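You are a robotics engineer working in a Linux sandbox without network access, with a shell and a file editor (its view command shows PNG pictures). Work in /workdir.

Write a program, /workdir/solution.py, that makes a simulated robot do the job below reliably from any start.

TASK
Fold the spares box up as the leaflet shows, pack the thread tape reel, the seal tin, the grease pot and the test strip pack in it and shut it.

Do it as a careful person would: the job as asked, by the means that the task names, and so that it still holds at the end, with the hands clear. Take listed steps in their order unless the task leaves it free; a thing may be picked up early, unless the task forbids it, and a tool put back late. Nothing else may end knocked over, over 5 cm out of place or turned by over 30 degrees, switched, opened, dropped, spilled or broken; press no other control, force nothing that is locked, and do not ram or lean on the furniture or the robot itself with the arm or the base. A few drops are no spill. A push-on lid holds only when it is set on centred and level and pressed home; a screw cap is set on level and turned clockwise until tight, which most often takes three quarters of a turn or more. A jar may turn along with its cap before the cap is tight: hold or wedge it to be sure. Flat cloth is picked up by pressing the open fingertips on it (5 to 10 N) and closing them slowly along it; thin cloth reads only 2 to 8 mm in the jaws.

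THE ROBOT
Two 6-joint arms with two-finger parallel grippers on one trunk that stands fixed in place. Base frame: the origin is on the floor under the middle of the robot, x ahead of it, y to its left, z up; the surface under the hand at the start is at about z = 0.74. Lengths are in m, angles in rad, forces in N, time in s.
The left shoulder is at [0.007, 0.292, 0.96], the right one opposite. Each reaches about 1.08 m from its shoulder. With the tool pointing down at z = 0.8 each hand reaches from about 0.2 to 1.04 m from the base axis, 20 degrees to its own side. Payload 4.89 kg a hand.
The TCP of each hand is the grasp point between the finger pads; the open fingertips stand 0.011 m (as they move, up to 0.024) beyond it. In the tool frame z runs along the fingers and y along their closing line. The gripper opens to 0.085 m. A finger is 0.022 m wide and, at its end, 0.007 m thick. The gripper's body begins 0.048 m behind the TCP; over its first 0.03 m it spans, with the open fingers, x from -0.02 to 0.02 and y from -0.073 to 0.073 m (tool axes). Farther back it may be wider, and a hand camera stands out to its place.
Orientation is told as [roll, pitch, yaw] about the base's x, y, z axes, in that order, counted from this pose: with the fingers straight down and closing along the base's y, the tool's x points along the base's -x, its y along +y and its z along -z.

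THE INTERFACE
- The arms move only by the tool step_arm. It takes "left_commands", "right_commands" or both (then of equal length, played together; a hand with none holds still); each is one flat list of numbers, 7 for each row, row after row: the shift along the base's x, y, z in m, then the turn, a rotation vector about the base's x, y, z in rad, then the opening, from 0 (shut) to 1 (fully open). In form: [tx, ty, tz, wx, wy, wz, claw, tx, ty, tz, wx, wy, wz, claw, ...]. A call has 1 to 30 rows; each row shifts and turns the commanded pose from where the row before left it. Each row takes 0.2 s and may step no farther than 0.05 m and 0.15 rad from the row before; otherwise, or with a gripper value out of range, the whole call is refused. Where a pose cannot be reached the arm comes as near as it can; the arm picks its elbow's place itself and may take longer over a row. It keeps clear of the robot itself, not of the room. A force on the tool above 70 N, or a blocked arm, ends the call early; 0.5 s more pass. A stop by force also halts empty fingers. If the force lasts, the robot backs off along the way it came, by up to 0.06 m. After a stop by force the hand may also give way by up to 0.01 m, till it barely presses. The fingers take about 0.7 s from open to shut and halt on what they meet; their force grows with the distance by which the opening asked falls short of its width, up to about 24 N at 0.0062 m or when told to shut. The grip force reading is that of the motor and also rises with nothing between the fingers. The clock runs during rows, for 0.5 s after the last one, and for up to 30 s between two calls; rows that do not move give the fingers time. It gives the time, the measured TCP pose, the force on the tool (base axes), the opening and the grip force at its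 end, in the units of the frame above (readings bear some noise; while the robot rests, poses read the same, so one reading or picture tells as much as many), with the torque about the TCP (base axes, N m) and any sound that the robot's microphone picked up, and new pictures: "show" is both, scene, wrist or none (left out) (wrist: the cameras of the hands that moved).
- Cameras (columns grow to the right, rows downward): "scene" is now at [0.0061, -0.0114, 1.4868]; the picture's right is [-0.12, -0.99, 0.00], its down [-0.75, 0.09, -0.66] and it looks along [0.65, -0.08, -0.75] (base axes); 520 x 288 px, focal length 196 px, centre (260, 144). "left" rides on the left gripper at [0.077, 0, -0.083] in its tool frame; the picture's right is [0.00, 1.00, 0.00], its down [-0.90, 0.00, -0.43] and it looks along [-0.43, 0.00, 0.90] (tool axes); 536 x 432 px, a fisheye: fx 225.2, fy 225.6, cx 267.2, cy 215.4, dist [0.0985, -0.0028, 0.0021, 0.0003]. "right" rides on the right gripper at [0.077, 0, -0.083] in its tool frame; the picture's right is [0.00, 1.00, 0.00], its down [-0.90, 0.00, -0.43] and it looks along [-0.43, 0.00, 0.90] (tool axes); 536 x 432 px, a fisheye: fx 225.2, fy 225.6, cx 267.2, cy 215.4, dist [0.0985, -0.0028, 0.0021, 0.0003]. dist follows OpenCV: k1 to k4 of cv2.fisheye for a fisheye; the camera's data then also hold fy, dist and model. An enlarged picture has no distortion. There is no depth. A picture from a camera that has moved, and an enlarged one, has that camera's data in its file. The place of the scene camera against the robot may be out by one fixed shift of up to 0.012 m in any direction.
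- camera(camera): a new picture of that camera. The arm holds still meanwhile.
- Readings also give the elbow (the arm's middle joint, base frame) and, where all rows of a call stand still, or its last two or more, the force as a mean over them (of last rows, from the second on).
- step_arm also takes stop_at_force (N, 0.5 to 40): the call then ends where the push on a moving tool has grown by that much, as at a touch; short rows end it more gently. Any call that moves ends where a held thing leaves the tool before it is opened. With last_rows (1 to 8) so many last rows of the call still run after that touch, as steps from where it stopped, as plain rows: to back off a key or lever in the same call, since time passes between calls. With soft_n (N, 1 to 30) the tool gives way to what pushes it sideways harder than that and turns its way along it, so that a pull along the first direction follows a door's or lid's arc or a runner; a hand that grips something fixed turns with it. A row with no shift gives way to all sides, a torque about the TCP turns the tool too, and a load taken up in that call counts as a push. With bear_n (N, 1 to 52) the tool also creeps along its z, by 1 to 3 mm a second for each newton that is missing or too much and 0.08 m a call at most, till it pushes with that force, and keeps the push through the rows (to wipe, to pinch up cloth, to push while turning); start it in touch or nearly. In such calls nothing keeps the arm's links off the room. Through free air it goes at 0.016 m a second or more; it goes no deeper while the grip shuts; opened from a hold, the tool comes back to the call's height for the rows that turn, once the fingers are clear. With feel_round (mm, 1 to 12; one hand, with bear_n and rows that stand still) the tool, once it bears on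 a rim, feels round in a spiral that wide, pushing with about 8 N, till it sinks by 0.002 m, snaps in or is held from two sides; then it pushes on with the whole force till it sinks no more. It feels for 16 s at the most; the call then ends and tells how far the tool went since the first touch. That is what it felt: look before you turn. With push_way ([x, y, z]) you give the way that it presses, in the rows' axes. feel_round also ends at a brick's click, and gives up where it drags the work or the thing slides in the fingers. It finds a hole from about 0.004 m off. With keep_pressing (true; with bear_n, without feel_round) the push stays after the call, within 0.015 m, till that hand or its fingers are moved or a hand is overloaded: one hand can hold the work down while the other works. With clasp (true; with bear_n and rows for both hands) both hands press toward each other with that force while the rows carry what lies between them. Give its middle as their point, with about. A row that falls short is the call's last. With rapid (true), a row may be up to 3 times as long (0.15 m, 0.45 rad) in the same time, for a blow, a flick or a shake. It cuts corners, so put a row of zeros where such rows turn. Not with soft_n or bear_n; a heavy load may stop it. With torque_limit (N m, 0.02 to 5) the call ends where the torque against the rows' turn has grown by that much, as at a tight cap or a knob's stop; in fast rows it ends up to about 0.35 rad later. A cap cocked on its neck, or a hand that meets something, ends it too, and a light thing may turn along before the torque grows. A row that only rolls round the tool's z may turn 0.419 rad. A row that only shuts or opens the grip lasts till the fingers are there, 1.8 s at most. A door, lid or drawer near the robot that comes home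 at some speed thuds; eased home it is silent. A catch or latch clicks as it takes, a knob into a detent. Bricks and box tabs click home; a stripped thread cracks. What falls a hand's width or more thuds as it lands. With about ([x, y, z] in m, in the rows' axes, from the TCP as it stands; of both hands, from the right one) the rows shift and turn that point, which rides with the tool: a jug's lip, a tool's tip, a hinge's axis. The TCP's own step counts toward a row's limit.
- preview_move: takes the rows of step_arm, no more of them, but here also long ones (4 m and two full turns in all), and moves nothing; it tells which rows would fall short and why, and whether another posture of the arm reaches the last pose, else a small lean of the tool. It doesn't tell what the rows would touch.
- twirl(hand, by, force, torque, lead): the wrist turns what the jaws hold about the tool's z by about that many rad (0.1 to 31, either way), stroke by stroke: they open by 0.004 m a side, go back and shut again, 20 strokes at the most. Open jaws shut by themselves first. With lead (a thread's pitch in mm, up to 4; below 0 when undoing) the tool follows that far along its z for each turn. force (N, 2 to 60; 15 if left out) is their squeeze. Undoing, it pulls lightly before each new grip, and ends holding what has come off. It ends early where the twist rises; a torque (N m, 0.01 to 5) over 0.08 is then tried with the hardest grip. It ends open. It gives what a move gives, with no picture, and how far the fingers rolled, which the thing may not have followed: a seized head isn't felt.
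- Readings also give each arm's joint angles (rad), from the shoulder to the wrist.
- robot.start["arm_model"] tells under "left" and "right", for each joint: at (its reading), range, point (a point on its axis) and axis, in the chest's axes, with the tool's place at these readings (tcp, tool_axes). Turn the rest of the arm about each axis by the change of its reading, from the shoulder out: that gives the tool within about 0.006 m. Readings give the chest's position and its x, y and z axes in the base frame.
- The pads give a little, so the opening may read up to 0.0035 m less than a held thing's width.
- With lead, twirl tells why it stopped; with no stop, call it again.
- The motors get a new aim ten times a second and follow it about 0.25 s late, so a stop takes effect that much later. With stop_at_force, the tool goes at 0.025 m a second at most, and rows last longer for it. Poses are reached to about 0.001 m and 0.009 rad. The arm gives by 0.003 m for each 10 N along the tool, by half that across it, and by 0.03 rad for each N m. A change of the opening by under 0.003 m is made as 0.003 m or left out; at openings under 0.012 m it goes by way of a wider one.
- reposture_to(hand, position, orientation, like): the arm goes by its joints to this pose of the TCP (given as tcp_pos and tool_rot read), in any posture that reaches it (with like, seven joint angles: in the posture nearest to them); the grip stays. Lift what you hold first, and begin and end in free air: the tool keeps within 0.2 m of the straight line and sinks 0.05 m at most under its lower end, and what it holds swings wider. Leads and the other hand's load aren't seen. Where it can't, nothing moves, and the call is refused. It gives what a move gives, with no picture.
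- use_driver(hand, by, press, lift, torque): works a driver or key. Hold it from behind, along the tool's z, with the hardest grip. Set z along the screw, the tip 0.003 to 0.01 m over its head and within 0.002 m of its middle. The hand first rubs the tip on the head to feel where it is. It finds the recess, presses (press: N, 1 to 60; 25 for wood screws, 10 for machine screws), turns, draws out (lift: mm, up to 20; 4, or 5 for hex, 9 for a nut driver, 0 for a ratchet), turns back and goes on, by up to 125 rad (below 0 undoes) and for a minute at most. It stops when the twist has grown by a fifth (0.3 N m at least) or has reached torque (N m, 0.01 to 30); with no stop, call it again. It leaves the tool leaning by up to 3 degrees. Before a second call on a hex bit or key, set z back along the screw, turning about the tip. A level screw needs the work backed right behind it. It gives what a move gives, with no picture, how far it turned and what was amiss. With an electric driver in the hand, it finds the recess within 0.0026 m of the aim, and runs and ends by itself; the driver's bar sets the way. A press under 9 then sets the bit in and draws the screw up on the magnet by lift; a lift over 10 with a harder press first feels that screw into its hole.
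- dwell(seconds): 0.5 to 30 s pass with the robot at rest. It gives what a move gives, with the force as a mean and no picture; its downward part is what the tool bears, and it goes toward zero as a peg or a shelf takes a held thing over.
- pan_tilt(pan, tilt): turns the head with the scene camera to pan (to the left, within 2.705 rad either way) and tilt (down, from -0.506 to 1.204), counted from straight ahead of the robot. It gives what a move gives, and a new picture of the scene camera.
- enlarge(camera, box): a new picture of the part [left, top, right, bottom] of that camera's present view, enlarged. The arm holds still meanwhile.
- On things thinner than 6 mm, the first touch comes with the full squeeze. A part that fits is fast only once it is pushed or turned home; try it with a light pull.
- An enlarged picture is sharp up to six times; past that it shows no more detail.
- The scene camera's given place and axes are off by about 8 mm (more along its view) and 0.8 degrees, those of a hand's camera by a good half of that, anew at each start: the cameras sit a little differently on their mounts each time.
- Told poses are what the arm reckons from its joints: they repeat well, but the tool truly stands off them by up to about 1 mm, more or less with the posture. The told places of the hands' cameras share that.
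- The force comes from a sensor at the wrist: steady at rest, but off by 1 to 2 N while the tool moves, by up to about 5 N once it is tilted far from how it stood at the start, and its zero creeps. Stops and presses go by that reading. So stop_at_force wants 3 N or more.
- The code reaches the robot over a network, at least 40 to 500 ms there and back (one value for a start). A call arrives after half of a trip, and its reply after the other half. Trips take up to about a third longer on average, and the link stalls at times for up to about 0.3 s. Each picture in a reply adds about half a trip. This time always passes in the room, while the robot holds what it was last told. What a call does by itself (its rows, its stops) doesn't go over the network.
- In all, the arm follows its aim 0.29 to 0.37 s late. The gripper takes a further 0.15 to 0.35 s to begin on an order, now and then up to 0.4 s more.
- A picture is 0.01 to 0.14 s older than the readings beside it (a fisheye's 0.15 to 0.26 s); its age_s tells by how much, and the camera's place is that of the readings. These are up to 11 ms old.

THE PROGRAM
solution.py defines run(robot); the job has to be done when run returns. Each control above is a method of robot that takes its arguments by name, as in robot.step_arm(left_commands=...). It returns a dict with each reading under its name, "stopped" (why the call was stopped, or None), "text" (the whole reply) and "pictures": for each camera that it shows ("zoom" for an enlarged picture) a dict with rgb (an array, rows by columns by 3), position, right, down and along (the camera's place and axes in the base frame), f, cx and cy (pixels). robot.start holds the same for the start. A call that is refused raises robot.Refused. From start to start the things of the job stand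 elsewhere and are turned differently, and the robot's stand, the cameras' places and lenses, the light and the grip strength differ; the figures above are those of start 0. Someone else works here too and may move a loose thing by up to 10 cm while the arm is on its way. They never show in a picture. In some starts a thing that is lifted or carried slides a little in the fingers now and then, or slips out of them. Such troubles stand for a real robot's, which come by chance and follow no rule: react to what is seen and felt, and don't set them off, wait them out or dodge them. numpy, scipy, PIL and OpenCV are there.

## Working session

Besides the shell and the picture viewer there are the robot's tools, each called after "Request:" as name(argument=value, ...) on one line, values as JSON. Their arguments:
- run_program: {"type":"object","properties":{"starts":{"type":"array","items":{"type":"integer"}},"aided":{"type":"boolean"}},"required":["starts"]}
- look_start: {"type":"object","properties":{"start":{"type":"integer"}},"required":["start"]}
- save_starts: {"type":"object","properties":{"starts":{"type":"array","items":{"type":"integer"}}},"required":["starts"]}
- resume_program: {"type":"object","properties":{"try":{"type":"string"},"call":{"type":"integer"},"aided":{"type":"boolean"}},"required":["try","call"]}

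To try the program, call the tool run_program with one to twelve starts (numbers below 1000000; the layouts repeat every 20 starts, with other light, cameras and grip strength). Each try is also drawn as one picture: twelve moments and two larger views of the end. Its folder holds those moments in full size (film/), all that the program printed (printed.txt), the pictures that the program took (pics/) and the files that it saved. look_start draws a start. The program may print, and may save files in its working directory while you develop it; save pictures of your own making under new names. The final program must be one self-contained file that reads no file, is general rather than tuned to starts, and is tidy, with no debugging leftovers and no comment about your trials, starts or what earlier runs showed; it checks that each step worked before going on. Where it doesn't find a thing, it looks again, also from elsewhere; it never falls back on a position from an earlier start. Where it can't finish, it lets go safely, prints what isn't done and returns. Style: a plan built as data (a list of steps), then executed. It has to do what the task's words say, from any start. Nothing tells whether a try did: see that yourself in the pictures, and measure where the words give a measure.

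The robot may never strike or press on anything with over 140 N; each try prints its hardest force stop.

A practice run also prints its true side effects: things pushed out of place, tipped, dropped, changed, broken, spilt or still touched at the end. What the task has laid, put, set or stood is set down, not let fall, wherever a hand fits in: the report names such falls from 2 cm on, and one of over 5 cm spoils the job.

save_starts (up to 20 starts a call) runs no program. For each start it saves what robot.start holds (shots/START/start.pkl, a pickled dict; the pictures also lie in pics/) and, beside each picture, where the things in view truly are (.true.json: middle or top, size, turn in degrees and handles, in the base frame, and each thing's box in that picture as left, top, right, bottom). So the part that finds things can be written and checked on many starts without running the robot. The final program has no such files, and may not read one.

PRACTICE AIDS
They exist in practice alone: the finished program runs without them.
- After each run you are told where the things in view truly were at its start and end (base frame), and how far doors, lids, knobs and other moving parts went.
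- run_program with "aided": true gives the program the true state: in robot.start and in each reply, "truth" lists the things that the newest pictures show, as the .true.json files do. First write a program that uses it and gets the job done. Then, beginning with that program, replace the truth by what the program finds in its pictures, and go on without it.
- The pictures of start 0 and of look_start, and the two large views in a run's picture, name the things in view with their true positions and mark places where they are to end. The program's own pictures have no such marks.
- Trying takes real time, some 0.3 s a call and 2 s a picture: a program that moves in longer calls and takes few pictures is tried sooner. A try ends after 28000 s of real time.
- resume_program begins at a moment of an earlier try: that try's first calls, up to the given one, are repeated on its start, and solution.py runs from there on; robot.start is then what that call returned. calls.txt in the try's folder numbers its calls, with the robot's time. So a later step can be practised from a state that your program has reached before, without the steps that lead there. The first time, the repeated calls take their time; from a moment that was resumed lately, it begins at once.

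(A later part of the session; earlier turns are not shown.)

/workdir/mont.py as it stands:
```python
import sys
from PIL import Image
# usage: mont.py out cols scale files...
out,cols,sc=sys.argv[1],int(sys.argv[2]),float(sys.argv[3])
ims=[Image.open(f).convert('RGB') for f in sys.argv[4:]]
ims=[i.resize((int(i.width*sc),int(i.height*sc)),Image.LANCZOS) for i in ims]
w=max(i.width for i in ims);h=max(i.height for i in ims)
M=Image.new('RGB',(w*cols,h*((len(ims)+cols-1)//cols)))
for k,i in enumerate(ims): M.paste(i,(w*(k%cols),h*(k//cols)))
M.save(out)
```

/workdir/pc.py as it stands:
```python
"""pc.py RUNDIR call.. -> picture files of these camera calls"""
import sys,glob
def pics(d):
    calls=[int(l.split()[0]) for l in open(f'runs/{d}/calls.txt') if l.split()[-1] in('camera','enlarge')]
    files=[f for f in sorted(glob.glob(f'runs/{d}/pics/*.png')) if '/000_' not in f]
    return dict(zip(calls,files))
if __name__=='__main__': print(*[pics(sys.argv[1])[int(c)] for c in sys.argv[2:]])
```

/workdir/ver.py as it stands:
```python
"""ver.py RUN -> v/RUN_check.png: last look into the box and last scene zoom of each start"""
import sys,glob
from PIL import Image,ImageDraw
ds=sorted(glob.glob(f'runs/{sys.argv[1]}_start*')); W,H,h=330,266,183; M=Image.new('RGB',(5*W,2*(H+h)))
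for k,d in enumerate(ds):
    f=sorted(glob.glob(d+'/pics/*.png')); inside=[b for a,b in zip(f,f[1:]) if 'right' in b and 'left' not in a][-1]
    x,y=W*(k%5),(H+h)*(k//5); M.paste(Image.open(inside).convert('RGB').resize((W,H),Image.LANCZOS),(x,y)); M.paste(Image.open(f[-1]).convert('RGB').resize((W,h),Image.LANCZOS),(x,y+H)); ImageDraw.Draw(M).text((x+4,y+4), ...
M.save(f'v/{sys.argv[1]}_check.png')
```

Request:
run_program(starts=[1020,1021,1022,1023,1024,1025,1026,1027,1028,1029])

```text
start 1020: the program ran to its end; ended at 626 s after 405 calls; force stops 0; side effects: none; picture: runs/067_start1020/film.png
truly, at the start (base frame, m): spares box middle [0.702, 0.008, 0.741], turned -17.0 degrees; thread tape reel middle [0.589, -0.273, 0.752], turned -86.0 degrees; spares box inside top [0.703, 0.009, 0.743], turned -17.0 degrees; seal tin middle [0.595, -0.368, 0.753], turned -86.0 degrees; grease pot middle [0.688, -0.266, 0.753], turned -86.0 degrees; test strip pack middle [0.7, -0.361, 0.752], turned -86.0 degrees; goods tray middle [0.662, -0.318, 0.745], turned -86.0 degrees; spares box left side middle [0.602, 0.039, 0.741], turned to -0.0 degrees (shut 90.0, open 0.0); spares box left front ear middle [0.573, -0.055, 0.741], turned to -0.0 degrees (shut 90.0, open 0.0); spares box left back ear middle [0.63, 0.129, 0.741], turned to 0.0 degrees (shut 90.0, open 0.0); spares box front wall middle [0.674, -0.083, 0.741], turned to -0.0 degrees (shut 90.0, open 0.0); spares box wall top middle [0.667, -0.109, 0.741], turned to -0.0 degrees (shut 90.0, open 0.0); spares box back wall middle [0.73, 0.099, 0.741], turned to -0.0 degrees (shut 90.0, open 0.0); spares box inner wall middle [0.659, -0.134, 0.741], turned to 0.0 degrees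 (shut 90.0, open 0.0); spares box left lid wing middle [0.667, 0.215, 0.741], turned to 0.0 degrees (shut 90.0, open 0.0); spares box lid middle [0.757, 0.185, 0.741], turned to 0.0 degrees (shut 90.0, open 0.0)
truly, at the end (base frame, m): spares box middle [0.618, 0.093, 0.741], turned 0.0 degrees; spares box wall top middle [0.619, 0.024, 0.788], turned to 93.0 degrees (shut 90.0, open 0.0); spares box front wall middle [0.619, 0.021, 0.765], turned to 89.4 degrees (shut 90.0, open 0.0); spares box inner wall middle [0.619, 0.028, 0.765], turned to 86.1 degrees (shut 90.0, open 0.0); spares box lid flap middle [0.619, 0.032, 0.765], turned to 85.2 degrees (shut 90.0, open 0.0); spares box left front ear middle [0.567, 0.024, 0.765], turned to 89.6 degrees (shut 90.0, open 0.0); spares box lid middle [0.618, 0.1, 0.786], turned to 94.4 degrees (shut 90.0, open 0.0); spares box right side middle [0.7, 0.093, 0.765], turned to 89.7 degrees (shut 90.0, open 0.0); spares box left side middle [0.537, 0.092, 0.765], turned to 90.1 degrees (shut 90.0, open 0.0); spares box left lid wing middle [0.543, 0.097, 0.768], turned to 94.9 degrees (shut 90.0, open 0.0); goods tray middle [0.662, -0.318, 0.745], turned -86.0 degrees; red tea towel middle [0.836, 0.476, 0.762], its own corners [[0.876, 0.458, 0.741], [0.931, 0.389, 0.784], [0.776, 0.451, 0.741], [0.836, 0.593, 0.741]], 21% lying open; spares box back wall middle [0.618, 0.165, 0.765], turned to 87.6 degrees (shut 90.0, open 0.0); box leaflet middle [1.057, -0.08, 0.873], turned -80.0 degrees
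truly, parts that move: spares box left side turns from 90 (shut) to 0 (open) degrees: -0 at the start, -0 to 146.1 on the way, 90.1 at the end; spares box left front ear turns from 90 (shut) to 0 (open) degrees: -0 at the start, -27.8 to 141.9 on the way, 89.6 at the end; spares box left back ear turns from 90 (shut) to 0 (open) degrees: 0 at the start, -27.8 to 163.2 on the way, 91.1 at the end; spares box front wall turns from 90 (shut) to 0 (open) degrees: -0 at the start, -0 to 90.6 on the way, 89.4 at the end; spares box wall top turns from 90 (shut) to 0 (open) degrees: -0 at the start, -0 to 95 on the way, 93 at the end; spares box back wall turns from 90 (shut) to 0 (open) degrees: -0 at the start, -0.3 to 90.9 on the way, 87.6 at the end; spares box inner wall turns from 90 (shut) to 0 (open) degrees: 0 at the start, 0 to 124.7 on the way, 86.1 at the end; spares box left lid wing turns from 90 (shut) to 0 (open) degrees: 0 at the start, 0 to 162.3 on the way, 94.9 at the end
The box is folded, packed and shut.

start 1021: the program ran to its end; ended at 760 s after 417 calls; force stops 0; side effects: none; picture: runs/067_start1021/film.png
truly, at the start (base frame, m): spares box middle [0.584, -0.009, 0.741], turned -71.0 degrees; thread tape reel middle [0.595, -0.389, 0.752], turned -34.0 degrees; spares box inside top [0.586, -0.008, 0.743], turned -71.0 degrees; seal tin middle [0.674, -0.442, 0.753], turned -34.0 degrees; grease pot middle [0.651, -0.306, 0.753], turned -34.0 degrees; test strip pack middle [0.732, -0.355, 0.752], turned -34.0 degrees; spares box back wall middle [0.674, 0.023, 0.741], turned to -0.0 degrees (shut 90.0, open 0.0); spares box left back ear middle [0.639, 0.122, 0.741], turned to 0.0 degrees (shut 90.0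, open 0.0); spares box left side middle [0.549, 0.09, 0.741], turned to -0.0 degrees (shut 90.0, open 0.0); spares box lid middle [0.759, 0.053, 0.741], turned to 0.0 degrees (shut 90.0, open 0.0); spares box left lid wing middle [0.73, 0.143, 0.741], turned to 0.0 degrees (shut 90.0, open 0.0); spares box right back ear middle [0.709, -0.076, 0.741], turned to 0.0 degrees (shut 90.0, open 0.0); spares box right side middle [0.619, -0.108, 0.741], turned to -0.0 degrees (shut 90.0, open 0.0); spares box right lid wing middle [0.793, -0.035, 0.741], turned to 0.0 degrees (shut 90.0, open 0.0); spares box front wall middle [0.495, -0.041, 0.741], turned to -0.0 degrees (shut 90.0, open 0.0); spares box left front ear middle [0.458, 0.058, 0.741], turned to -0.0 degrees (shut 90.0, open 0.0)
truly, at the end (base frame, m): spares box middle [0.602, 0.026, 0.741], turned -1.0 degrees; spares box wall top middle [0.6, -0.043, 0.788], turned to 93.4 degrees (shut 90.0, open 0.0); spares box front wall middle [0.6, -0.046, 0.765], turned to 89.4 degrees (shut 90.0, open 0.0); spares box inner wall middle [0.601, -0.039, 0.765], turned to 85.7 degrees (shut 90.0, open 0.0); spares box lid flap middle [0.601, -0.035, 0.765], turned to 85.3 degrees (shut 90.0, open 0.0); spares box lid middle [0.602, 0.032, 0.786], turned to 94.4 degrees (shut 90.0, open 0.0); goods tray middle [0.676, -0.359, 0.745], turned -34.0 degrees; spares box left lid wing middle [0.528, 0.032, 0.768], turned to 98.6 degrees (shut 90.0, open 0.0); spares box right side middle [0.683, 0.024, 0.765], turned to 89.7 degrees (shut 90.0, open 0.0); spares box left side middle [0.52, 0.027, 0.765], turned to 89.9 degrees (shut 90.0, open 0.0); red tea towel middle [0.786, 0.476, 0.762], its own corners [[0.826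, 0.458, 0.741], [0.881, 0.389, 0.784], [0.726, 0.451, 0.741], [0.786, 0.593, 0.741]], 21% lying open; spares box back wall middle [0.603, 0.098, 0.765], turned to 87.7 degrees (shut 90.0, open 0.0); box leaflet middle [0.994, 0.025, 0.873], turned -91.0 degrees
truly, parts that move: spares box back wall turns from 90 (shut) to 0 (open) degrees: -0 at the start, -0.7 to 90.8 on the way, 87.7 at the end; spares box left back ear turns from 90 (shut) to 0 (open) degrees: 0 at the start, -27.9 to 161.4 on the way, 91.5 at the end; spares box left side turns from 90 (shut) to 0 (open) degrees: -0 at the start, -0 to 146.4 on the way, 89.9 at the end; spares box lid turns from 90 (shut) to 0 (open) degrees: 0 at the start, -0.5 to 94.4 on the way, 94.4 at the end; spares box left lid wing turns from 90 (shut) to 0 (open) degrees: 0 at the start, 0 to 167.8 on the way, 98.6 at the end; spares box right back ear turns from 90 (shut) to 0 (open) degrees: 0 at the start, -15.6 to 162.1 on the way, 91.5 at the end; spares box right side turns from 90 (shut) to 0 (open) degrees: -0 at the start, -0 to 141.8 on the way, 89.7 at the end; spares box right lid wing turns from 90 (shut) to 0 (open) degrees: 0 at the start, 0 to 164.4 on the way, 96.5 at the end
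The box is folded, packed and shut.

start 1022: the program ran to its end; ended at 740 s after 430 calls; force stops 0; side effects: none; picture: runs/067_start1022/film.png
truly, at the start (base frame, m): spares box middle [0.604, -0.03, 0.741], turned -102.0 degrees; thread tape reel middle [0.752, -0.375, 0.752], turned 89.0 degrees; spares box inside top [0.605, -0.031, 0.743], turned -102.0 degrees; seal tin middle [0.754, -0.28, 0.753], turned 89.0 degrees; grease pot middle [0.652, -0.373, 0.753], turned 89.0 degrees; test strip pack middle [0.649, -0.278, 0.752], turned 89.0 degrees; spares box left front ear middle [0.53, 0.093, 0.741], turned to -0.0 degrees (shut 90.0, open 0.0); spares box left side middle [0.626, 0.072, 0.741], turned to -0.0 degrees (shut 90.0, open 0.0); spares box front wall middle [0.511, -0.01, 0.741], turned to -0.0 degrees (shut 90.0, open 0.0); spares box wall top middle [0.484, -0.005, 0.741], turned to -0.0 degrees (shut 90.0, open 0.0); spares box inner wall middle [0.458, 0.001, 0.741], turned to 0.0 degrees (shut 90.0, open 0.0); spares box left back ear middle [0.718, 0.052, 0.741], turned to 0.0 degrees (shut 90.0, open 0.0); spares box back wall middle [0.697, -0.05, 0.741], turned to -0.0 degrees (shut 90.0, open 0.0); spares box right front ear middle [0.487, -0.113, 0.741], turned to -0.0 degrees (shut 90.0, open 0.0); spares box right side middle [0.582, -0.133, 0.741], turned to -0.0 degrees (shut 90.0, open 0.0); spares box right back ear middle [0.674, -0.153, 0.741], turned to 0.0 degrees (shut 90.0, open 0.0)
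truly, at the end (base frame, m): spares box middle [0.604, 0.076, 0.741], turned -1.0 degrees; spares box wall top middle [0.603, 0.007, 0.788], turned to 93.0 degrees (shut 90.0, open 0.0); spares box front wall middle [0.603, 0.004, 0.765], turned to 89.4 degrees (shut 90.0, open 0.0); spares box inner wall middle [0.603, 0.011, 0.765], turned to 86.1 degrees (shut 90.0, open 0.0); spares box lid flap middle [0.603, 0.015, 0.766], turned to 85.7 degrees (shut 90.0, open 0.0); spares box left front ear middle [0.551, 0.008, 0.765], turned to 89.6 degrees (shut 90.0, open 0.0); spares box lid middle [0.604, 0.083, 0.787], turned to 93.9 degrees (shut 90.0, open 0.0); spares box left lid wing middle [0.529, 0.081, 0.769], turned to 97.7 degrees (shut 90.0, open 0.0); spares box right lid wing middle [0.679, 0.079, 0.769], turned to 94.4 degrees (shut 90.0, open 0.0); spares box left side middle [0.522, 0.077, 0.765], turned to 90.2 degrees (shut 90.0, open 0.0); spares box right side middle [0.685, 0.074, 0.765], turned to 89.7 degrees (shut 90.0, open 0.0); goods tray middle [0.683, -0.324, 0.745], turned 89.0 degrees; red tea towel middle [0.836, 0.426, 0.762], its own corners [[0.876, 0.408, 0.741], [0.931, 0.339, 0.784], [0.776, 0.401, 0.741], [0.836, 0.543, 0.741]], 21% lying open; spares box back wall middle [0.605, 0.148, 0.765], turned to 87.5 degrees (shut 90.0, open 0.0)
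truly, parts that move: spares box left front ear turns from 90 (shut) to 0 (open) degrees: -0 at the start, -27.8 to 140.5 on the way, 89.6 at the end; spares box left side turns from 90 (shut) to 0 (open) degrees: -0 at the start, -0 to 146.1 on the way, 90.2 at the end; spares box front wall turns from 90 (shut) to 0 (open) degrees: -0 at the start, -0.1 to 90.6 on the way, 89.4 at the end; spares box wall top turns from 90 (shut) to 0 (open) degrees: -0 at the start, -0.1 to 95.1 on the way, 93 at the end; spares box inner wall turns from 90 (shut) to 0 (open) degrees: 0 at the start, 0 to 124.4 on the way, 86.1 at the end; spares box left back ear turns from 90 (shut) to 0 (open) degrees: 0 at the start, -27.7 to 160 on the way, 90.7 at the end; spares box back wall turns from 90 (shut) to 0 (open) degrees: -0 at the start, -0.4 to 90.7 on the way, 87.5 at the end; spares box right front ear turns from 90 (shut) to 0 (open) degrees: -0 at the start, -13.8 to 140.1 on the way, 89.6 at the end
The box is folded, packed and shut.

start 1023: the program ran to its end; ended at 830 s after 444 calls; force stops 0; side effects: none; picture: runs/067_start1023/film.png
truly, at the start (base frame, m): spares box middle [0.681, -0.074, 0.741], turned -59.0 degrees; thread tape reel middle [0.72, -0.333, 0.752], turned 179.0 degrees; spares box inside top [0.682, -0.073, 0.743], turned -59.0 degrees; seal tin middle [0.625, -0.331, 0.753], turned 179.0 degrees; grease pot middle [0.718, -0.433, 0.753], turned 179.0 degrees; test strip pack middle [0.623, -0.435, 0.752], turned 179.0 degrees; spares box left front ear middle [0.543, -0.034, 0.741], turned to -0.0 degrees (shut 90.0, open 0.0); spares box left side middle [0.626, 0.016, 0.741], turned to -0.0 degrees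 (shut 90.0, open 0.0); spares box front wall middle [0.599, -0.123, 0.741], turned to -0.0 degrees (shut 90.0, open 0.0); spares box wall top middle [0.576, -0.137, 0.741], turned to -0.0 degrees (shut 90.0, open 0.0); spares box inner wall middle [0.553, -0.151, 0.741], turned to 0.0 degrees (shut 90.0, open 0.0); spares box left back ear middle [0.707, 0.065, 0.741], turned to 0.0 degrees (shut 90.0, open 0.0); spares box back wall middle [0.762, -0.025, 0.741], turned to -0.0 degrees (shut 90.0, open 0.0); spares box right front ear middle [0.651, -0.214, 0.741], turned to -0.0 degrees (shut 90.0, open 0.0); spares box right side middle [0.735, -0.164, 0.741], turned to -0.0 degrees (shut 90.0, open 0.0); spares box left lid wing middle [0.793, 0.104, 0.741], turned to 0.0 degrees (shut 90.0, open 0.0)
truly, at the end (base frame, m): spares box middle [0.622, 0.015, 0.741], turned -1.0 degrees; spares box wall top middle [0.621, -0.054, 0.788], turned to 93.2 degrees (shut 90.0, open 0.0); spares box front wall middle [0.62, -0.057, 0.765], turned to 89.4 degrees (shut 90.0, open 0.0); spares box inner wall middle [0.621, -0.05, 0.765], turned to 86.0 degrees (shut 90.0, open 0.0); spares box lid flap middle [0.621, -0.046, 0.765], turned to 85.5 degrees (shut 90.0, open 0.0); spares box left front ear middle [0.568, -0.053, 0.765], turned to 89.6 degrees (shut 90.0, open 0.0); spares box lid middle [0.622, 0.022, 0.786], turned to 94.2 degrees (shut 90.0, open 0.0); spares box left lid wing middle [0.547, 0.02, 0.769], turned to 98.8 degrees (shut 90.0, open 0.0); spares box left side middle [0.54, 0.016, 0.765], turned to 90.0 degrees (shut 90.0, open 0.0); spares box right side middle [0.703, 0.013, 0.765], turned to 89.7 degrees (shut 90.0, open 0.0); goods tray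 middle [0.669, -0.402, 0.745], turned 179.0 degrees; spares box back wall middle [0.623, 0.087, 0.765], turned to 87.7 degrees (shut 90.0, open 0.0); red tea towel middle [0.886, 0.476, 0.762], its own corners [[0.926, 0.458, 0.741], [0.981, 0.389, 0.784], [0.826, 0.451, 0.741], [0.886, 0.593, 0.741]], 21% lying open
truly, parts that move: spares box left front ear turns from 90 (shut) to 0 (open) degrees: -0 at the start, -25.5 to 140.1 on the way, 89.6 at the end; spares box left side turns from 90 (shut) to 0 (open) degrees: -0 at the start, -0 to 145.3 on the way, 90 at the end; spares box front wall turns from 90 (shut) to 0 (open) degrees: -0 at the start, -0.1 to 90.6 on the way, 89.4 at the end; spares box wall top turns from 90 (shut) to 0 (open) degrees: -0 at the start, -0 to 95 on the way, 93.2 at the end; spares box inner wall turns from 90 (shut) to 0 (open) degrees: 0 at the start, 0 to 123.8 on the way, 86 at the end; spares box left back ear turns from 90 (shut) to 0 (open) degrees: 0 at the start, -25.5 to 162.4 on the way, 91.8 at the end; spares box back wall turns from 90 (shut) to 0 (open) degrees: -0 at the start, -0.7 to 90.8 on the way, 87.7 at the end; spares box right front ear turns from 90 (shut) to 0 (open) degrees: -0 at the start, -18 to 140.2 on the way, 89.6 at the end
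pack the grease pot: the grease pot is not in the hand
The box is folded, packed and shut.

start 1024: the program ran to its end; ended at 704 s after 420 calls; force stops 0; side effects: none; picture: runs/067_start1024/film.png
truly, at the start (base frame, m): spares box middle [0.605, 0.001, 0.741], turned 52.0 degrees; thread tape reel middle [0.68, -0.271, 0.752], turned -169.0 degrees; spares box inside top [0.604, 0.002, 0.743], turned 52.0 degrees; seal tin middle [0.587, -0.289, 0.753], turned -169.0 degrees; grease pot middle [0.699, -0.369, 0.753], turned -169.0 degrees; test strip pack middle [0.607, -0.392, 0.752], turned -169.0 degrees; spares box back wall middle [0.53, 0.06, 0.741], turned to -0.0 degrees (shut 90.0, open 0.0); spares box right back ear middle [0.595, 0.142, 0.741], turned to 0.0 degrees (shut 90.0, open 0.0); spares box right side middle [0.67, 0.084, 0.741], turned to -0.0 degrees (shut 90.0, open 0.0); spares box left back ear middle [0.466, -0.023, 0.741], turned to 0.0 degrees (shut 90.0, open 0.0); spares box lid middle [0.459, 0.115, 0.741], turned to -0.0 degrees (shut 90.0, open 0.0); spares box left side middle [0.541, -0.082, 0.741], turned to 0.0 degrees (shut 90.0, open 0.0); spares box right lid wing middle [0.515, 0.192, 0.741], turned to 0.0 degrees (shut 90.0, open 0.0); spares box left lid wing middle [0.399, 0.042, 0.741], turned to 0.0 degrees (shut 90.0, open 0.0); spares box front wall middle [0.68, -0.058, 0.741], turned to -0.0 degrees (shut 90.0, open 0.0); spares box wall top middle [0.702, -0.074, 0.741], turned to -0.0 degrees (shut 90.0, open 0.0)
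truly, at the end (base frame, m): spares box middle [0.601, 0.075, 0.741], turned 6.0 degrees; spares box wall top middle [0.609, 0.007, 0.788], turned to 93.1 degrees (shut 90.0, open 0.0); spares box front wall middle [0.609, 0.004, 0.765], turned to 89.4 degrees (shut 90.0, open 0.0); spares box inner wall middle [0.609, 0.011, 0.765], turned to 86.0 degrees (shut 90.0, open 0.0); spares box lid flap middle [0.608, 0.015, 0.765], turned to 85.4 degrees (shut 90.0, open 0.0); spares box left front ear middle [0.557, 0.001, 0.765], turned to 89.6 degrees (shut 90.0, open 0.0); spares box lid middle [0.601, 0.082, 0.786], turned to 94.3 degrees (shut 90.0, open 0.0); spares box right side middle [0.683, 0.084, 0.765], turned to 89.7 degrees (shut 90.0, open 0.0); spares box right lid wing middle [0.676, 0.088, 0.769], turned to 94.7 degrees (shut 90.0, open 0.0); spares box left lid wing middle [0.527, 0.071, 0.769], turned to 97.1 degrees (shut 90.0, open 0.0); spares box left side middle [0.52, 0.066, 0.765], turned to 90.0 degrees (shut 90.0, open 0.0); goods tray middle [0.644, -0.349, 0.745], turned -169.0 degrees; spares box back wall middle [0.593, 0.147, 0.765], turned to 87.6 degrees (shut 90.0, open 0.0); red tea towel middle [0.836, 0.525, 0.762], its own corners [[0.877, 0.507, 0.741], [0.931, 0.438, 0.784], [0.776, 0.501, 0.741], [0.837, 0.642, 0.741]], 21% lying open; box leaflet middle [1.0, -0.034, 0.873], turned -86.0 degrees
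truly, parts that move: spares box back wall turns from 90 (shut) to 0 (open) degrees: -0 at the start, -0.7 to 90.9 on the way, 87.6 at the end; spares box right back ear turns from 90 (shut) to 0 (open) degrees: 0 at the start, -14.6 to 162.8 on the way, 91.1 at the end; spares box right side turns from 90 (shut) to 0 (open) degrees: -0 at the start, -0 to 141.5 on the way, 89.7 at the end; spares box left back ear turns from 90 (shut) to 0 (open) degrees: 0 at the start, -26.4 to 160.2 on the way, 91 at the end; spares box lid turns from 90 (shut) to 0 (open) degrees: -0 at the start, -0.5 to 94.3 on the way, 94.3 at the end; spares box left side turns from 90 (shut) to 0 (open) degrees: 0 at the start, 0 to 145.6 on the way, 90 at the end; spares box right lid wing turns from 90 (shut) to 0 (open) degrees: 0 at the start, 0 to 161.8 on the way, 94.7 at the end; spares box left lid wing turns from 90 (shut) to 0 (open) degrees: 0 at the start, 0 to 165.6 on the way, 97.1 at the end
The box is folded, packed and shut.

start 1025: the program ran to its end; ended at 643 s after 418 calls; force stops 0; side effects: none; picture: runs/067_start1025/film.png
truly, at the start (base frame, m): spares box middle [0.708, -0.026, 0.741], turned -81.0 degrees; thread tape reel middle [0.746, -0.47, 0.752], turned 5.0 degrees; spares box inside top [0.709, -0.026, 0.743], turned -81.0 degrees; seal tin middle [0.841, -0.462, 0.753], turned 5.0 degrees; grease pot middle [0.737, -0.371, 0.753], turned 5.0 degrees; test strip pack middle [0.831, -0.357, 0.752], turned 5.0 degrees; spares box front wall middle [0.614, -0.042, 0.741], turned to -0.0 degrees (shut 90.0, open 0.0); spares box left side middle [0.691, 0.077, 0.741], turned to -0.0 degrees (shut 90.0, open 0.0);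 spares box left front ear middle [0.595, 0.062, 0.741], turned to -0.0 degrees (shut 90.0, open 0.0); spares box wall top middle [0.587, -0.046, 0.741], turned to -0.0 degrees (shut 90.0, open 0.0); spares box inner wall middle [0.561, -0.05, 0.741], turned to 0.0 degrees (shut 90.0, open 0.0); spares box back wall middle [0.802, -0.011, 0.741], turned to -0.0 degrees (shut 90.0, open 0.0); spares box left back ear middle [0.784, 0.092, 0.741], turned to 0.0 degrees (shut 90.0, open 0.0); spares box right side middle [0.724, -0.13, 0.741], turned to -0.0 degrees (shut 90.0, open 0.0); spares box right front ear middle [0.628, -0.146, 0.741], turned to -0.0 degrees (shut 90.0, open 0.0); spares box right back ear middle [0.818, -0.115, 0.741], turned to 0.0 degrees (shut 90.0, open 0.0)
truly, at the end (base frame, m): spares box middle [0.67, -0.02, 0.741], turned 3.0 degrees; spares box wall top middle [0.674, -0.088, 0.788], turned to 92.2 degrees (shut 90.0, open 0.0); spares box front wall middle [0.674, -0.091, 0.765], turned to 89.4 degrees (shut 90.0, open 0.0); spares box inner wall middle [0.673, -0.084, 0.765], turned to 87.0 degrees (shut 90.0, open 0.0); spares box lid flap middle [0.673, -0.08, 0.765], turned to 85.2 degrees (shut 90.0, open 0.0); spares box lid middle [0.669, -0.013, 0.786], turned to 94.4 degrees (shut 90.0, open 0.0); spares box right side middle [0.751, -0.015, 0.765], turned to 89.6 degrees (shut 90.0, open 0.0); spares box left side middle [0.588, -0.024, 0.765], turned to 90.0 degrees (shut 90.0, open 0.0); spares box left lid wing middle [0.594, -0.019, 0.768], turned to 95.6 degrees (shut 90.0, open 0.0); goods tray middle [0.79, -0.396, 0.745], turned 5.0 degrees; spares box back wall middle [0.665, 0.053, 0.765], turned to 87.6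 degrees (shut 90.0, open 0.0); red tea towel middle [0.936, 0.476, 0.762], its own corners [[0.976, 0.458, 0.741], [1.031, 0.389, 0.784], [0.876, 0.451, 0.741], [0.936, 0.593, 0.741]], 21% lying open
truly, parts that move: spares box front wall turns from 90 (shut) to 0 (open) degrees: -0 at the start, -0.1 to 90.6 on the way, 89.4 at the end; spares box left side turns from 90 (shut) to 0 (open) degrees: -0 at the start, -0 to 144.3 on the way, 90 at the end; spares box left front ear turns from 90 (shut) to 0 (open) degrees: -0 at the start, -22.7 to 140.6 on the way, 89.6 at the end; spares box wall top turns from 90 (shut) to 0 (open) degrees: -0 at the start, -0.2 to 93.7 on the way, 92.2 at the end; spares box inner wall turns from 90 (shut) to 0 (open) degrees: 0 at the start, 0 to 124.5 on the way, 87 at the end; spares box back wall turns from 90 (shut) to 0 (open) degrees: -0 at the start, -0.2 to 90.7 on the way, 87.6 at the end; spares box left back ear turns from 90 (shut) to 0 (open) degrees: 0 at the start, -22.6 to 162 on the way, 90.8 at the end; spares box right side turns from 90 (shut) to 0 (open) degrees: -0 at the start, -0 to 141.7 on the way, 89.6 at the end
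The box is folded, packed and shut.

start 1026: the program ran to its end; ended at 777 s after 460 calls; force stops 0; side effects: none; picture: runs/067_start1026/film.png
truly, at the start (base frame, m): spares box middle [0.487, 0.057, 0.741], turned -81.0 degrees; thread tape reel middle [0.434, -0.355, 0.752], turned -44.0 degrees; spares box inside top [0.488, 0.057, 0.743], turned -81.0 degrees; seal tin middle [0.502, -0.421, 0.753], turned -44.0 degrees; grease pot middle [0.503, -0.283, 0.753], turned -44.0 degrees; test strip pack middle [0.575, -0.345, 0.752], turned -44.0 degrees; spares box back wall middle [0.581, 0.071, 0.741], turned to -0.0 degrees (shut 90.0, open 0.0); spares box right back ear middle [0.596, -0.033, 0.741], turned to 0.0 degrees (shut 90.0, open 0.0); spares box right side middle [0.502, -0.047, 0.741], turned to -0.0 degrees (shut 90.0, open 0.0); goods tray middle [0.518, -0.339, 0.745], turned -44.0 degrees; spares box lid middle [0.67, 0.084, 0.741], turned to 0.0 degrees (shut 90.0, open 0.0); spares box right lid wing middle [0.687, -0.009, 0.741], turned to 0.0 degrees (shut 90.0, open 0.0); spares box left back ear middle [0.565, 0.175, 0.741], turned to 0.0 degrees (shut 90.0, open 0.0); spares box left side middle [0.471, 0.161, 0.741], turned to -0.0 degrees (shut 90.0, open 0.0); spares box front wall middle [0.392, 0.043, 0.741], turned to -0.0 degrees (shut 90.0, open 0.0); spares box right front ear middle [0.406, -0.061, 0.741], turned to -0.0 degrees (shut 90.0, open 0.0)
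truly, at the end (base frame, m): spares box middle [0.536, 0.054, 0.741], turned 0.0 degrees; spares box wall top middle [0.536, -0.014, 0.788], turned to 92.9 degrees (shut 90.0, open 0.0); spares box front wall middle [0.536, -0.017, 0.765], turned to 89.4 degrees (shut 90.0, open 0.0); spares box inner wall middle [0.536, -0.01, 0.765], turned to 86.2 degrees (shut 90.0, open 0.0); spares box lid flap middle [0.536, -0.006, 0.765], turned to 85.4 degrees (shut 90.0, open 0.0); spares box left front ear middle [0.483, -0.014, 0.765], turned to 89.6 degrees (shut 90.0, open 0.0); spares box lid middle [0.536, 0.061, 0.786], turned to 94.3 degrees (shut 90.0, open 0.0); goods tray middle [0.518, -0.339, 0.745], turned -44.0 degrees; spares box right side middle [0.617, 0.054, 0.765], turned to 89.7 degrees (shut 90.0, open 0.0); spares box right lid wing middle [0.611, 0.059, 0.768], turned to 94.5 degrees (shut 90.0, open 0.0); spares box left lid wing middle [0.461, 0.059, 0.769], turned to 97.1 degrees (shut 90.0, open 0.0); spares box left side middle [0.454, 0.055, 0.765], turned to 90.2 degrees (shut 90.0, open 0.0); spares box back wall middle [0.536, 0.127, 0.765], turned to 87.6 degrees (shut 90.0, open 0.0); red tea towel middle [0.736, 0.525, 0.762], its own corners [[0.777, 0.507, 0.741], [0.831, 0.438, 0.784], [0.676, 0.501, 0.741], [0.737, 0.642, 0.741]], 21% lying open; box leaflet middle [0.951, 0.031, 0.873], turned -80.0 degrees
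truly, parts that move: spares box back wall turns from 90 (shut) to 0 (open) degrees: -0 at the start, -0.4 to 90.7 on the way, 87.6 at the end; spares box right back ear turns from 90 (shut) to 0 (open) degrees: 0 at the start, -18.7 to 161.4 on the way, 91.2 at the end; spares box right side turns from 90 (shut) to 0 (open) degrees: -0 at the start, -0 to 142.9 on the way, 89.7 at the end; spares box lid turns from 90 (shut) to 0 (open) degrees: 0 at the start, -0.6 to 94.3 on the way, 94.3 at the end; spares box right lid wing turns from 90 (shut) to 0 (open) degrees: 0 at the start, 0 to 161.3 on the way, 94.5 at the end; spares box left back ear turns from 90 (shut) to 0 (open) degrees: 0 at the start, -27.4 to 163.2 on the way, 91.5 at the end; spares box left side turns from 90 (shut) to 0 (open) degrees: -0 at the start, -0 to 146 on the way, 90.2 at the end; spares box front wall turns from 90 (shut) to 0 (open) degrees: -0 at the start, -0 to 90.6 on the way, 89.4 at the end
fold the far side: the card's edge slipped off the fingers
pack the grease pot: the grease pot is not in the hand
The box is folded, packed and shut.

start 1027: the program ran to its end; ended at 795 s after 435 calls; force stops 0; side effects: none; picture: runs/067_start1027/film.png
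truly, at the start (base frame, m): spares box middle [0.54, 0.067, 0.741], turned -30.0 degrees; thread tape reel middle [0.696, -0.301, 0.752], turned 171.0 degrees; spares box inside top [0.541, 0.069, 0.743], turned -30.0 degrees; seal tin middle [0.602, -0.286, 0.753], turned 171.0 degrees; grease pot middle [0.68, -0.4, 0.753], turned 171.0 degrees; test strip pack middle [0.585, -0.39, 0.752], turned 171.0 degrees; goods tray middle [0.635, -0.362, 0.745], turned 171.0 degrees; spares box back wall middle [0.587, 0.15, 0.741], turned to -0.0 degrees (shut 90.0, open 0.0); spares box right side middle [0.631, 0.015, 0.741], turned to -0.0 degrees (shut 90.0, open 0.0); spares box front wall middle [0.492, -0.016, 0.741], turned to -0.0 degrees (shut 90.0, open 0.0); spares box left side middle [0.449, 0.12, 0.741], turned to -0.0 degrees (shut 90.0, open 0.0); spares box right back ear middle [0.678, 0.097, 0.741], turned to 0.0 degrees (shut 90.0, open 0.0); spares box wall top middle [0.479, -0.039, 0.741], turned to -0.0 degrees (shut 90.0, open 0.0); spares box right front ear middle [0.582, -0.07, 0.741], turned to -0.0 degrees (shut 90.0, open 0.0); spares box left back ear middle [0.496, 0.201, 0.741], turned to 0.0 degrees (shut 90.0, open 0.0); spares box inner wall middle [0.466, -0.062, 0.741], turned to 0.0 degrees (shut 90.0, open 0.0)
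truly, at the end (base frame, m): spares box middle [0.6, 0.052, 0.741], turned -3.0 degrees; spares box wall top middle [0.596, -0.016, 0.788], turned to 93.2 degrees (shut 90.0, open 0.0); spares box front wall middle [0.596, -0.02, 0.765], turned to 89.4 degrees (shut 90.0, open 0.0); spares box inner wall middle [0.596, -0.013, 0.765], turned to 85.9 degrees (shut 90.0, open 0.0); spares box lid flap middle [0.596, -0.008, 0.765], turned to 85.3 degrees (shut 90.0, open 0.0); spares box left front ear middle [0.544, -0.014, 0.765], turned to 89.6 degrees (shut 90.0, open 0.0); spares box lid middle [0.6, 0.059, 0.786], turned to 94.4 degrees (shut 90.0, open 0.0); spares box left lid wing middle [0.526, 0.061, 0.768], turned to 98.7 degrees (shut 90.0, open 0.0); spares box right side middle [0.681, 0.047, 0.765], turned to 89.7 degrees (shut 90.0, open 0.0); spares box left side middle [0.518, 0.056, 0.765], turned to 90.3 degrees (shut 90.0, open 0.0); goods tray middle [0.635, -0.362, 0.745], turned 171.0 degrees; spares box back wall middle [0.604, 0.124, 0.765], turned to 87.6 degrees (shut 90.0, open 0.0); red tea towel middle [0.836, 0.475, 0.762], its own corners [[0.877, 0.457, 0.741], [0.931, 0.388, 0.784], [0.776, 0.451, 0.741], [0.837, 0.592, 0.741]], 21% lying open
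truly, parts that move: spares box back wall turns from 90 (shut) to 0 (open) degrees: -0 at the start, -0.7 to 90.7 on the way, 87.6 at the end; spares box right side turns from 90 (shut) to 0 (open) degrees: -0 at the start, -0 to 143.2 on the way, 89.7 at the end; spares box front wall turns from 90 (shut) to 0 (open) degrees: -0 at the start, -0 to 90.6 on the way, 89.4 at the end; spares box left side turns from 90 (shut) to 0 (open) degrees: -0 at the start, -0 to 145.4 on the way, 90.3 at the end; spares box right back ear turns from 90 (shut) to 0 (open) degrees: 0 at the start, -19.5 to 159.5 on the way, 91.3 at the end; spares box wall top turns from 90 (shut) to 0 (open) degrees: -0 at the start, -0 to 95 on the way, 93.2 at the end; spares box right front ear turns from 90 (shut) to 0 (open) degrees: -0 at the start, -19.6 to 140.5 on the way, 89.6 at the end; spares box left back ear turns from 90 (shut) to 0 (open) degrees: 0 at the start, -25.8 to 162.2 on the way, 91.6 at the end
pack the seal tin: the seal tin is not in the hand
The box is folded, packed and shut.

start 1028: the program ran to its end; ended at 661 s after 414 calls; force stops 0; side effects: none; picture: runs/067_start1028/film.png
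truly, at the start (base frame, m): spares box middle [0.516, -0.017, 0.741], turned -69.0 degrees; thread tape reel middle [0.696, -0.351, 0.752], turned 137.0 degrees; spares box inside top [0.518, -0.017, 0.743], turned -69.0 degrees; seal tin middle [0.627, -0.286, 0.753], turned 137.0 degrees; grease pot middle [0.627, -0.424, 0.753], turned 137.0 degrees; test strip pack middle [0.554, -0.362, 0.752], turned 137.0 degrees; spares box left back ear middle [0.568, 0.114, 0.741], turned to 0.0 degrees (shut 90.0, open 0.0); spares box back wall middle [0.605, 0.016, 0.741], turned to -0.0 degrees (shut 90.0, open 0.0); spares box left side middle [0.479, 0.081, 0.741], turned to -0.0 degrees (shut 90.0, open 0.0); spares box left lid wing middle [0.659, 0.138, 0.741], turned to 0.0 degrees (shut 90.0, open 0.0); spares box lid middle [0.689, 0.048, 0.741], turned to -0.0 degrees (shut 90.0, open 0.0); goods tray middle [0.611, -0.368, 0.745], turned 137.0 degrees; spares box right back ear middle [0.642, -0.082, 0.741], turned to 0.0 degrees (shut 90.0, open 0.0); spares box left front ear middle [0.388, 0.047, 0.741], turned to -0.0 degrees (shut 90.0, open 0.0); spares box front wall middle [0.427, -0.051, 0.741], turned to -0.0 degrees (shut 90.0, open 0.0); spares box right side middle [0.553, -0.116, 0.741], turned to -0.0 degrees (shut 90.0, open 0.0)
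truly, at the end (base frame, m): spares box middle [0.604, 0.043, 0.741], turned 0.0 degrees; spares box wall top middle [0.604, -0.025, 0.788], turned to 93.2 degrees (shut 90.0, open 0.0); spares box front wall middle [0.604, -0.029, 0.765], turned to 89.4 degrees (shut 90.0, open 0.0); spares box inner wall middle [0.604, -0.022, 0.765], turned to 85.9 degrees (shut 90.0, open 0.0); spares box lid flap middle [0.604, -0.017, 0.764], turned to 85.1 degrees (shut 90.0, open 0.0); spares box left front ear middle [0.552, -0.025, 0.765], turned to 89.6 degrees (shut 90.0, open 0.0); spares box lid middle [0.604, 0.05, 0.786], turned to 94.6 degrees (shut 90.0, open 0.0); spares box right side middle [0.686, 0.043, 0.765], turned to 89.7 degrees (shut 90.0, open 0.0); spares box left side middle [0.523, 0.043, 0.765], turned to 90.2 degrees (shut 90.0, open 0.0); spares box left lid wing middle [0.529, 0.048, 0.768], turned to 96.7 degrees (shut 90.0, open 0.0); goods tray middle [0.611, -0.368, 0.745], turned 137.0 degrees; red tea towel middle [0.786, 0.476, 0.762], its own corners [[0.826, 0.458, 0.741], [0.881, 0.389, 0.784], [0.726, 0.451, 0.741], [0.786, 0.593, 0.741]], 21% lying open; spares box back wall middle [0.605, 0.116, 0.765], turned to 87.8 degrees (shut 90.0, open 0.0); box leaflet middle [1.037, -0.074, 0.873], turned -91.0 degrees
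truly, parts that move: spares box left back ear turns from 90 (shut) to 0 (open) degrees: 0 at the start, -25.7 to 160.2 on the way, 91.8 at the end; spares box back wall turns from 90 (shut) to 0 (open) degrees: -0 at the start, -0.7 to 90.7 on the way, 87.8 at the end; spares box left side turns from 90 (shut) to 0 (open) degrees: -0 at the start, -0 to 145.4 on the way, 90.2 at the end; spares box left lid wing turns from 90 (shut) to 0 (open) degrees: 0 at the start, 0 to 165 on the way, 96.7 at the end; spares box lid turns from 90 (shut) to 0 (open) degrees: -0 at the start, -0.4 to 94.6 on the way, 94.6 at the end; spares box right back ear turns from 90 (shut) to 0 (open) degrees: 0 at the start, -12.5 to 162.6 on the way, 92.1 at the end; spares box left front ear turns from 90 (shut) to 0 (open) degrees: -0 at the start, -25.7 to 142.7 on the way, 89.6 at the end; spares box front wall turns from 90 (shut) to 0 (open) degrees: -0 at the start, -0 to 90.6 on the way, 89.4 at the end
The box is folded, packed and shut.

start 1029: the program ran to its end; ended at 685 s after 432 calls; force stops 0; side effects: none; picture: runs/067_start1029/film.png
truly, at the start (base frame, m): spares box middle [0.627, 0.001, 0.741], turned 0.0 degrees; thread tape reel middle [0.667, -0.489, 0.752], turned 63.0 degrees; spares box inside top [0.627, 0.002, 0.743], turned 0.0 degrees; seal tin middle [0.709, -0.404, 0.753], turned 63.0 degrees; grease pot middle [0.577, -0.445, 0.753], turned 63.0 degrees; test strip pack middle [0.615, -0.357, 0.752], turned 63.0 degrees; spares box back wall middle [0.628, 0.096, 0.741], turned to -0.0 degrees (shut 90.0, open 0.0); spares box right side middle [0.732, 0.0, 0.741], turned to -0.0 degrees (shut 90.0, open 0.0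); spares box right back ear middle [0.732, 0.095, 0.741], turned to 0.0 degrees (shut 90.0, open 0.0); spares box left side middle [0.522, 0.001, 0.741], turned to -0.0 degrees (shut 90.0, open 0.0); spares box front wall middle [0.627, -0.095, 0.741], turned to -0.0 degrees (shut 90.0, open 0.0); spares box left back ear middle [0.523, 0.096, 0.741], turned to 0.0 degrees (shut 90.0, open 0.0); spares box lid middle [0.628, 0.186, 0.741], turned to 0.0 degrees (shut 90.0, open 0.0); spares box right front ear middle [0.732, -0.097, 0.741], turned to -0.0 degrees (shut 90.0, open 0.0); spares box wall top middle [0.627, -0.121, 0.741], turned to -0.0 degrees (shut 90.0, open 0.0); spares box right lid wing middle [0.723, 0.189, 0.741], turned to 0.0 degrees (shut 90.0, open 0.0)
truly, at the end (base frame, m): spares box middle [0.606, -0.025, 0.741], turned 1.0 degrees; spares box wall top middle [0.607, -0.094, 0.789], turned to 90.2 degrees (shut 90.0, open 0.0); spares box front wall middle [0.608, -0.097, 0.765], turned to 89.4 degrees (shut 90.0, open 0.0); spares box inner wall middle [0.607, -0.09, 0.765], turned to 88.9 degrees (shut 90.0, open 0.0); spares box lid flap middle [0.607, -0.086, 0.765], turned to 85.5 degrees (shut 90.0, open 0.0); spares box lid middle [0.606, -0.019, 0.786], turned to 94.2 degrees (shut 90.0, open 0.0); goods tray middle [0.627, -0.413, 0.745], turned 63.0 degrees; spares box right side middle [0.688, -0.024, 0.765], turned to 89.5 degrees (shut 90.0, open 0.0); spares box left lid wing middle [0.531, -0.022, 0.769], turned to 95.8 degrees (shut 90.0, open 0.0); spares box left side middle [0.525, -0.027, 0.765], turned to 90.0 degrees (shut 90.0, open 0.0); spares box back wall middle [0.605, 0.047, 0.765], turned to 87.6 degrees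 (shut 90.0, open 0.0); red tea towel middle [0.836, 0.476, 0.762], its own corners [[0.876, 0.458, 0.741], [0.931, 0.389, 0.784], [0.776, 0.451, 0.741], [0.836, 0.593, 0.741]], 21% lying open; box leaflet middle [1.005, -0.048, 0.873], turned -89.0 degrees
truly, parts that move: spares box back wall turns from 90 (shut) to 0 (open) degrees: -0 at the start, -0.3 to 90.7 on the way, 87.6 at the end; spares box right side turns from 90 (shut) to 0 (open) degrees: -0 at the start, -0 to 143.2 on the way, 89.5 at the end; spares box right back ear turns from 90 (shut) to 0 (open) degrees: 0 at the start, -19.5 to 159.9 on the way, 89.7 at the end; spares box left side turns from 90 (shut) to 0 (open) degrees: -0 at the start, -0 to 144.7 on the way, 90 at the end; spares box front wall turns from 90 (shut) to 0 (open) degrees: -0 at the start, -0 to 90.6 on the way, 89.4 at the end; spares box left back ear turns from 90 (shut) to 0 (open) degrees: 0 at the start, -23.7 to 163.2 on the way, 90.9 at the end; spares box lid turns from 90 (shut) to 0 (open) degrees: 0 at the start, -0.5 to 94.2 on the way, 94.2 at the end; spares box right front ear turns from 90 (shut) to 0 (open) degrees: -0 at the start, -19.6 to 140.5 on the way, 89.6 at the end
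fold the near wing: the card's edge slipped off the fingers
The box is folded, packed and shut.
```

```bash
cd /workdir; python3 ver.py 067; for s in 1023 1026 1027; do echo $s; python3 - <<EOF
from pc import pics
d='067_start$s'; P=pics(d); ks=sorted(P)
print(' '.join(f"{k}{P[k].split('_')[-1][0]}" for k in ks if k>ks[-1]-135))
EOF
done
```

```text
1023
314z 315l 316r 318r 324r 327r 330r 336z 337l 338r 340r 346r 349r 352r 358z 359l 360r 362r 368r 371r 374r 385z 386l 387r 390r 393r 399z 400l 401r 403r 409r 411r 413r 414z 416r 418r 420z 421l 422r 427z 428l 429r 441z 442l 443r 444z
1026
328z 329l 330r 333r 339z 340l 341r 343r 349r 352r 358z 359l 360r 362r 368r 371r 377z 378l 379r 381r 387r 390r 401z 402l 403r 406r 409r 415z 416l 417r 419r 425r 427r 429r 430z 432r 434r 436z 437l 438r 443z 444l 445r 457z 458l 459r 460z
1027
310z 311l 312r 315r 318r 324z 325l 326r 328r 334r 337r 340r 346z 347l 348r 350r 356r 359r 362r 368z 369l 370r 372r 378r 381r 384r 390z 391l 392r 394r 400r 402r 404r 405z 407r 409r 411z 412l 413r 418z 419l 420r 432z 433l 434r 435z
```

View /workdir/v/067_check.png

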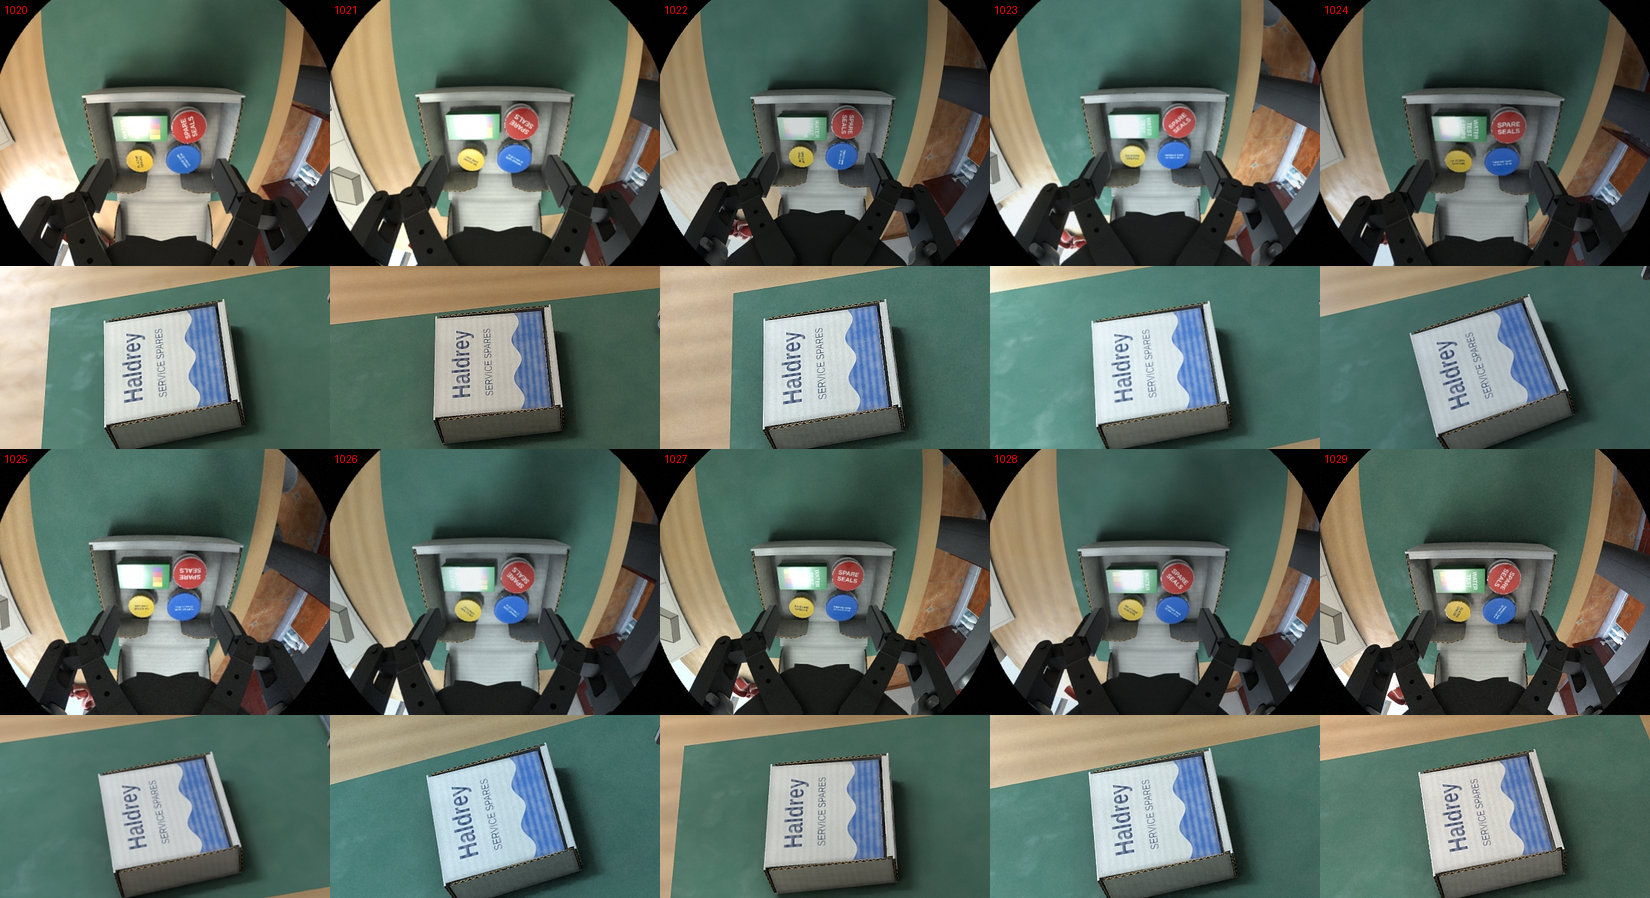

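```bash
cd /workdir; python3 mont.py v/067_miss.png 3 0.7 $(python3 pc.py 067_start1023 374) $(python3 pc.py 067_start1026 390) $(python3 pc.py 067_start1027 299) $(python3 pc.py 067_start1023 390) $(python3 pc.py 067_start1026 406) $(python3 pc.py 067_start1027 315); md5sum solution.py keep/solution_v2.py; grep -c "truth\|pickle" solution.py
```

```text
25b092523fd2115d246c98ffb6961d46  solution.py
25b092523fd2115d246c98ffb6961d46  keep/solution_v2.py
0
```

View /workdir/v/067_miss.png

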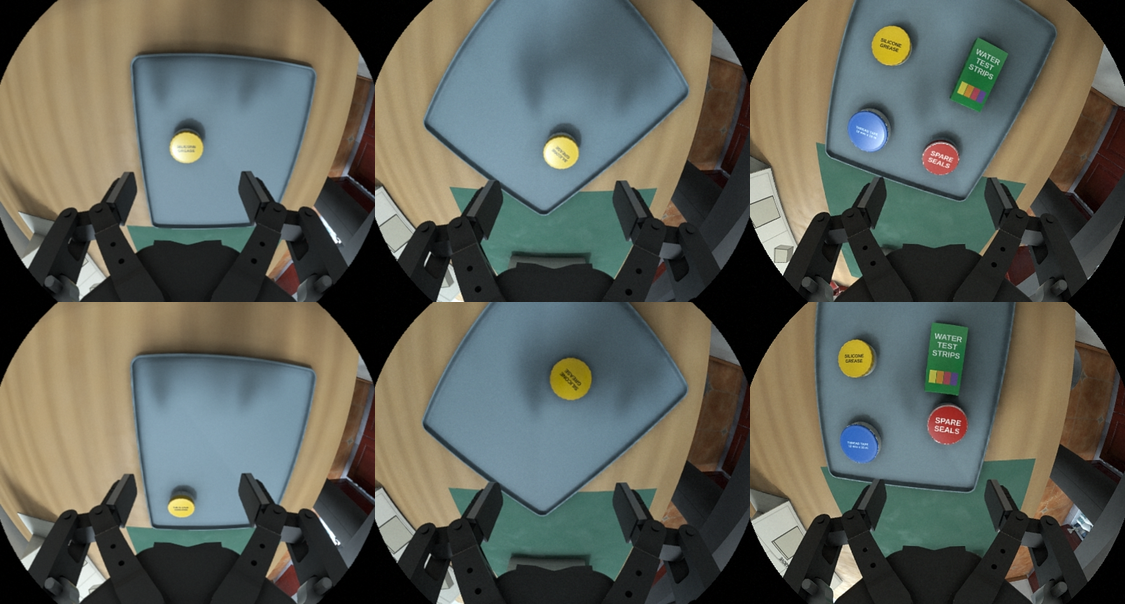

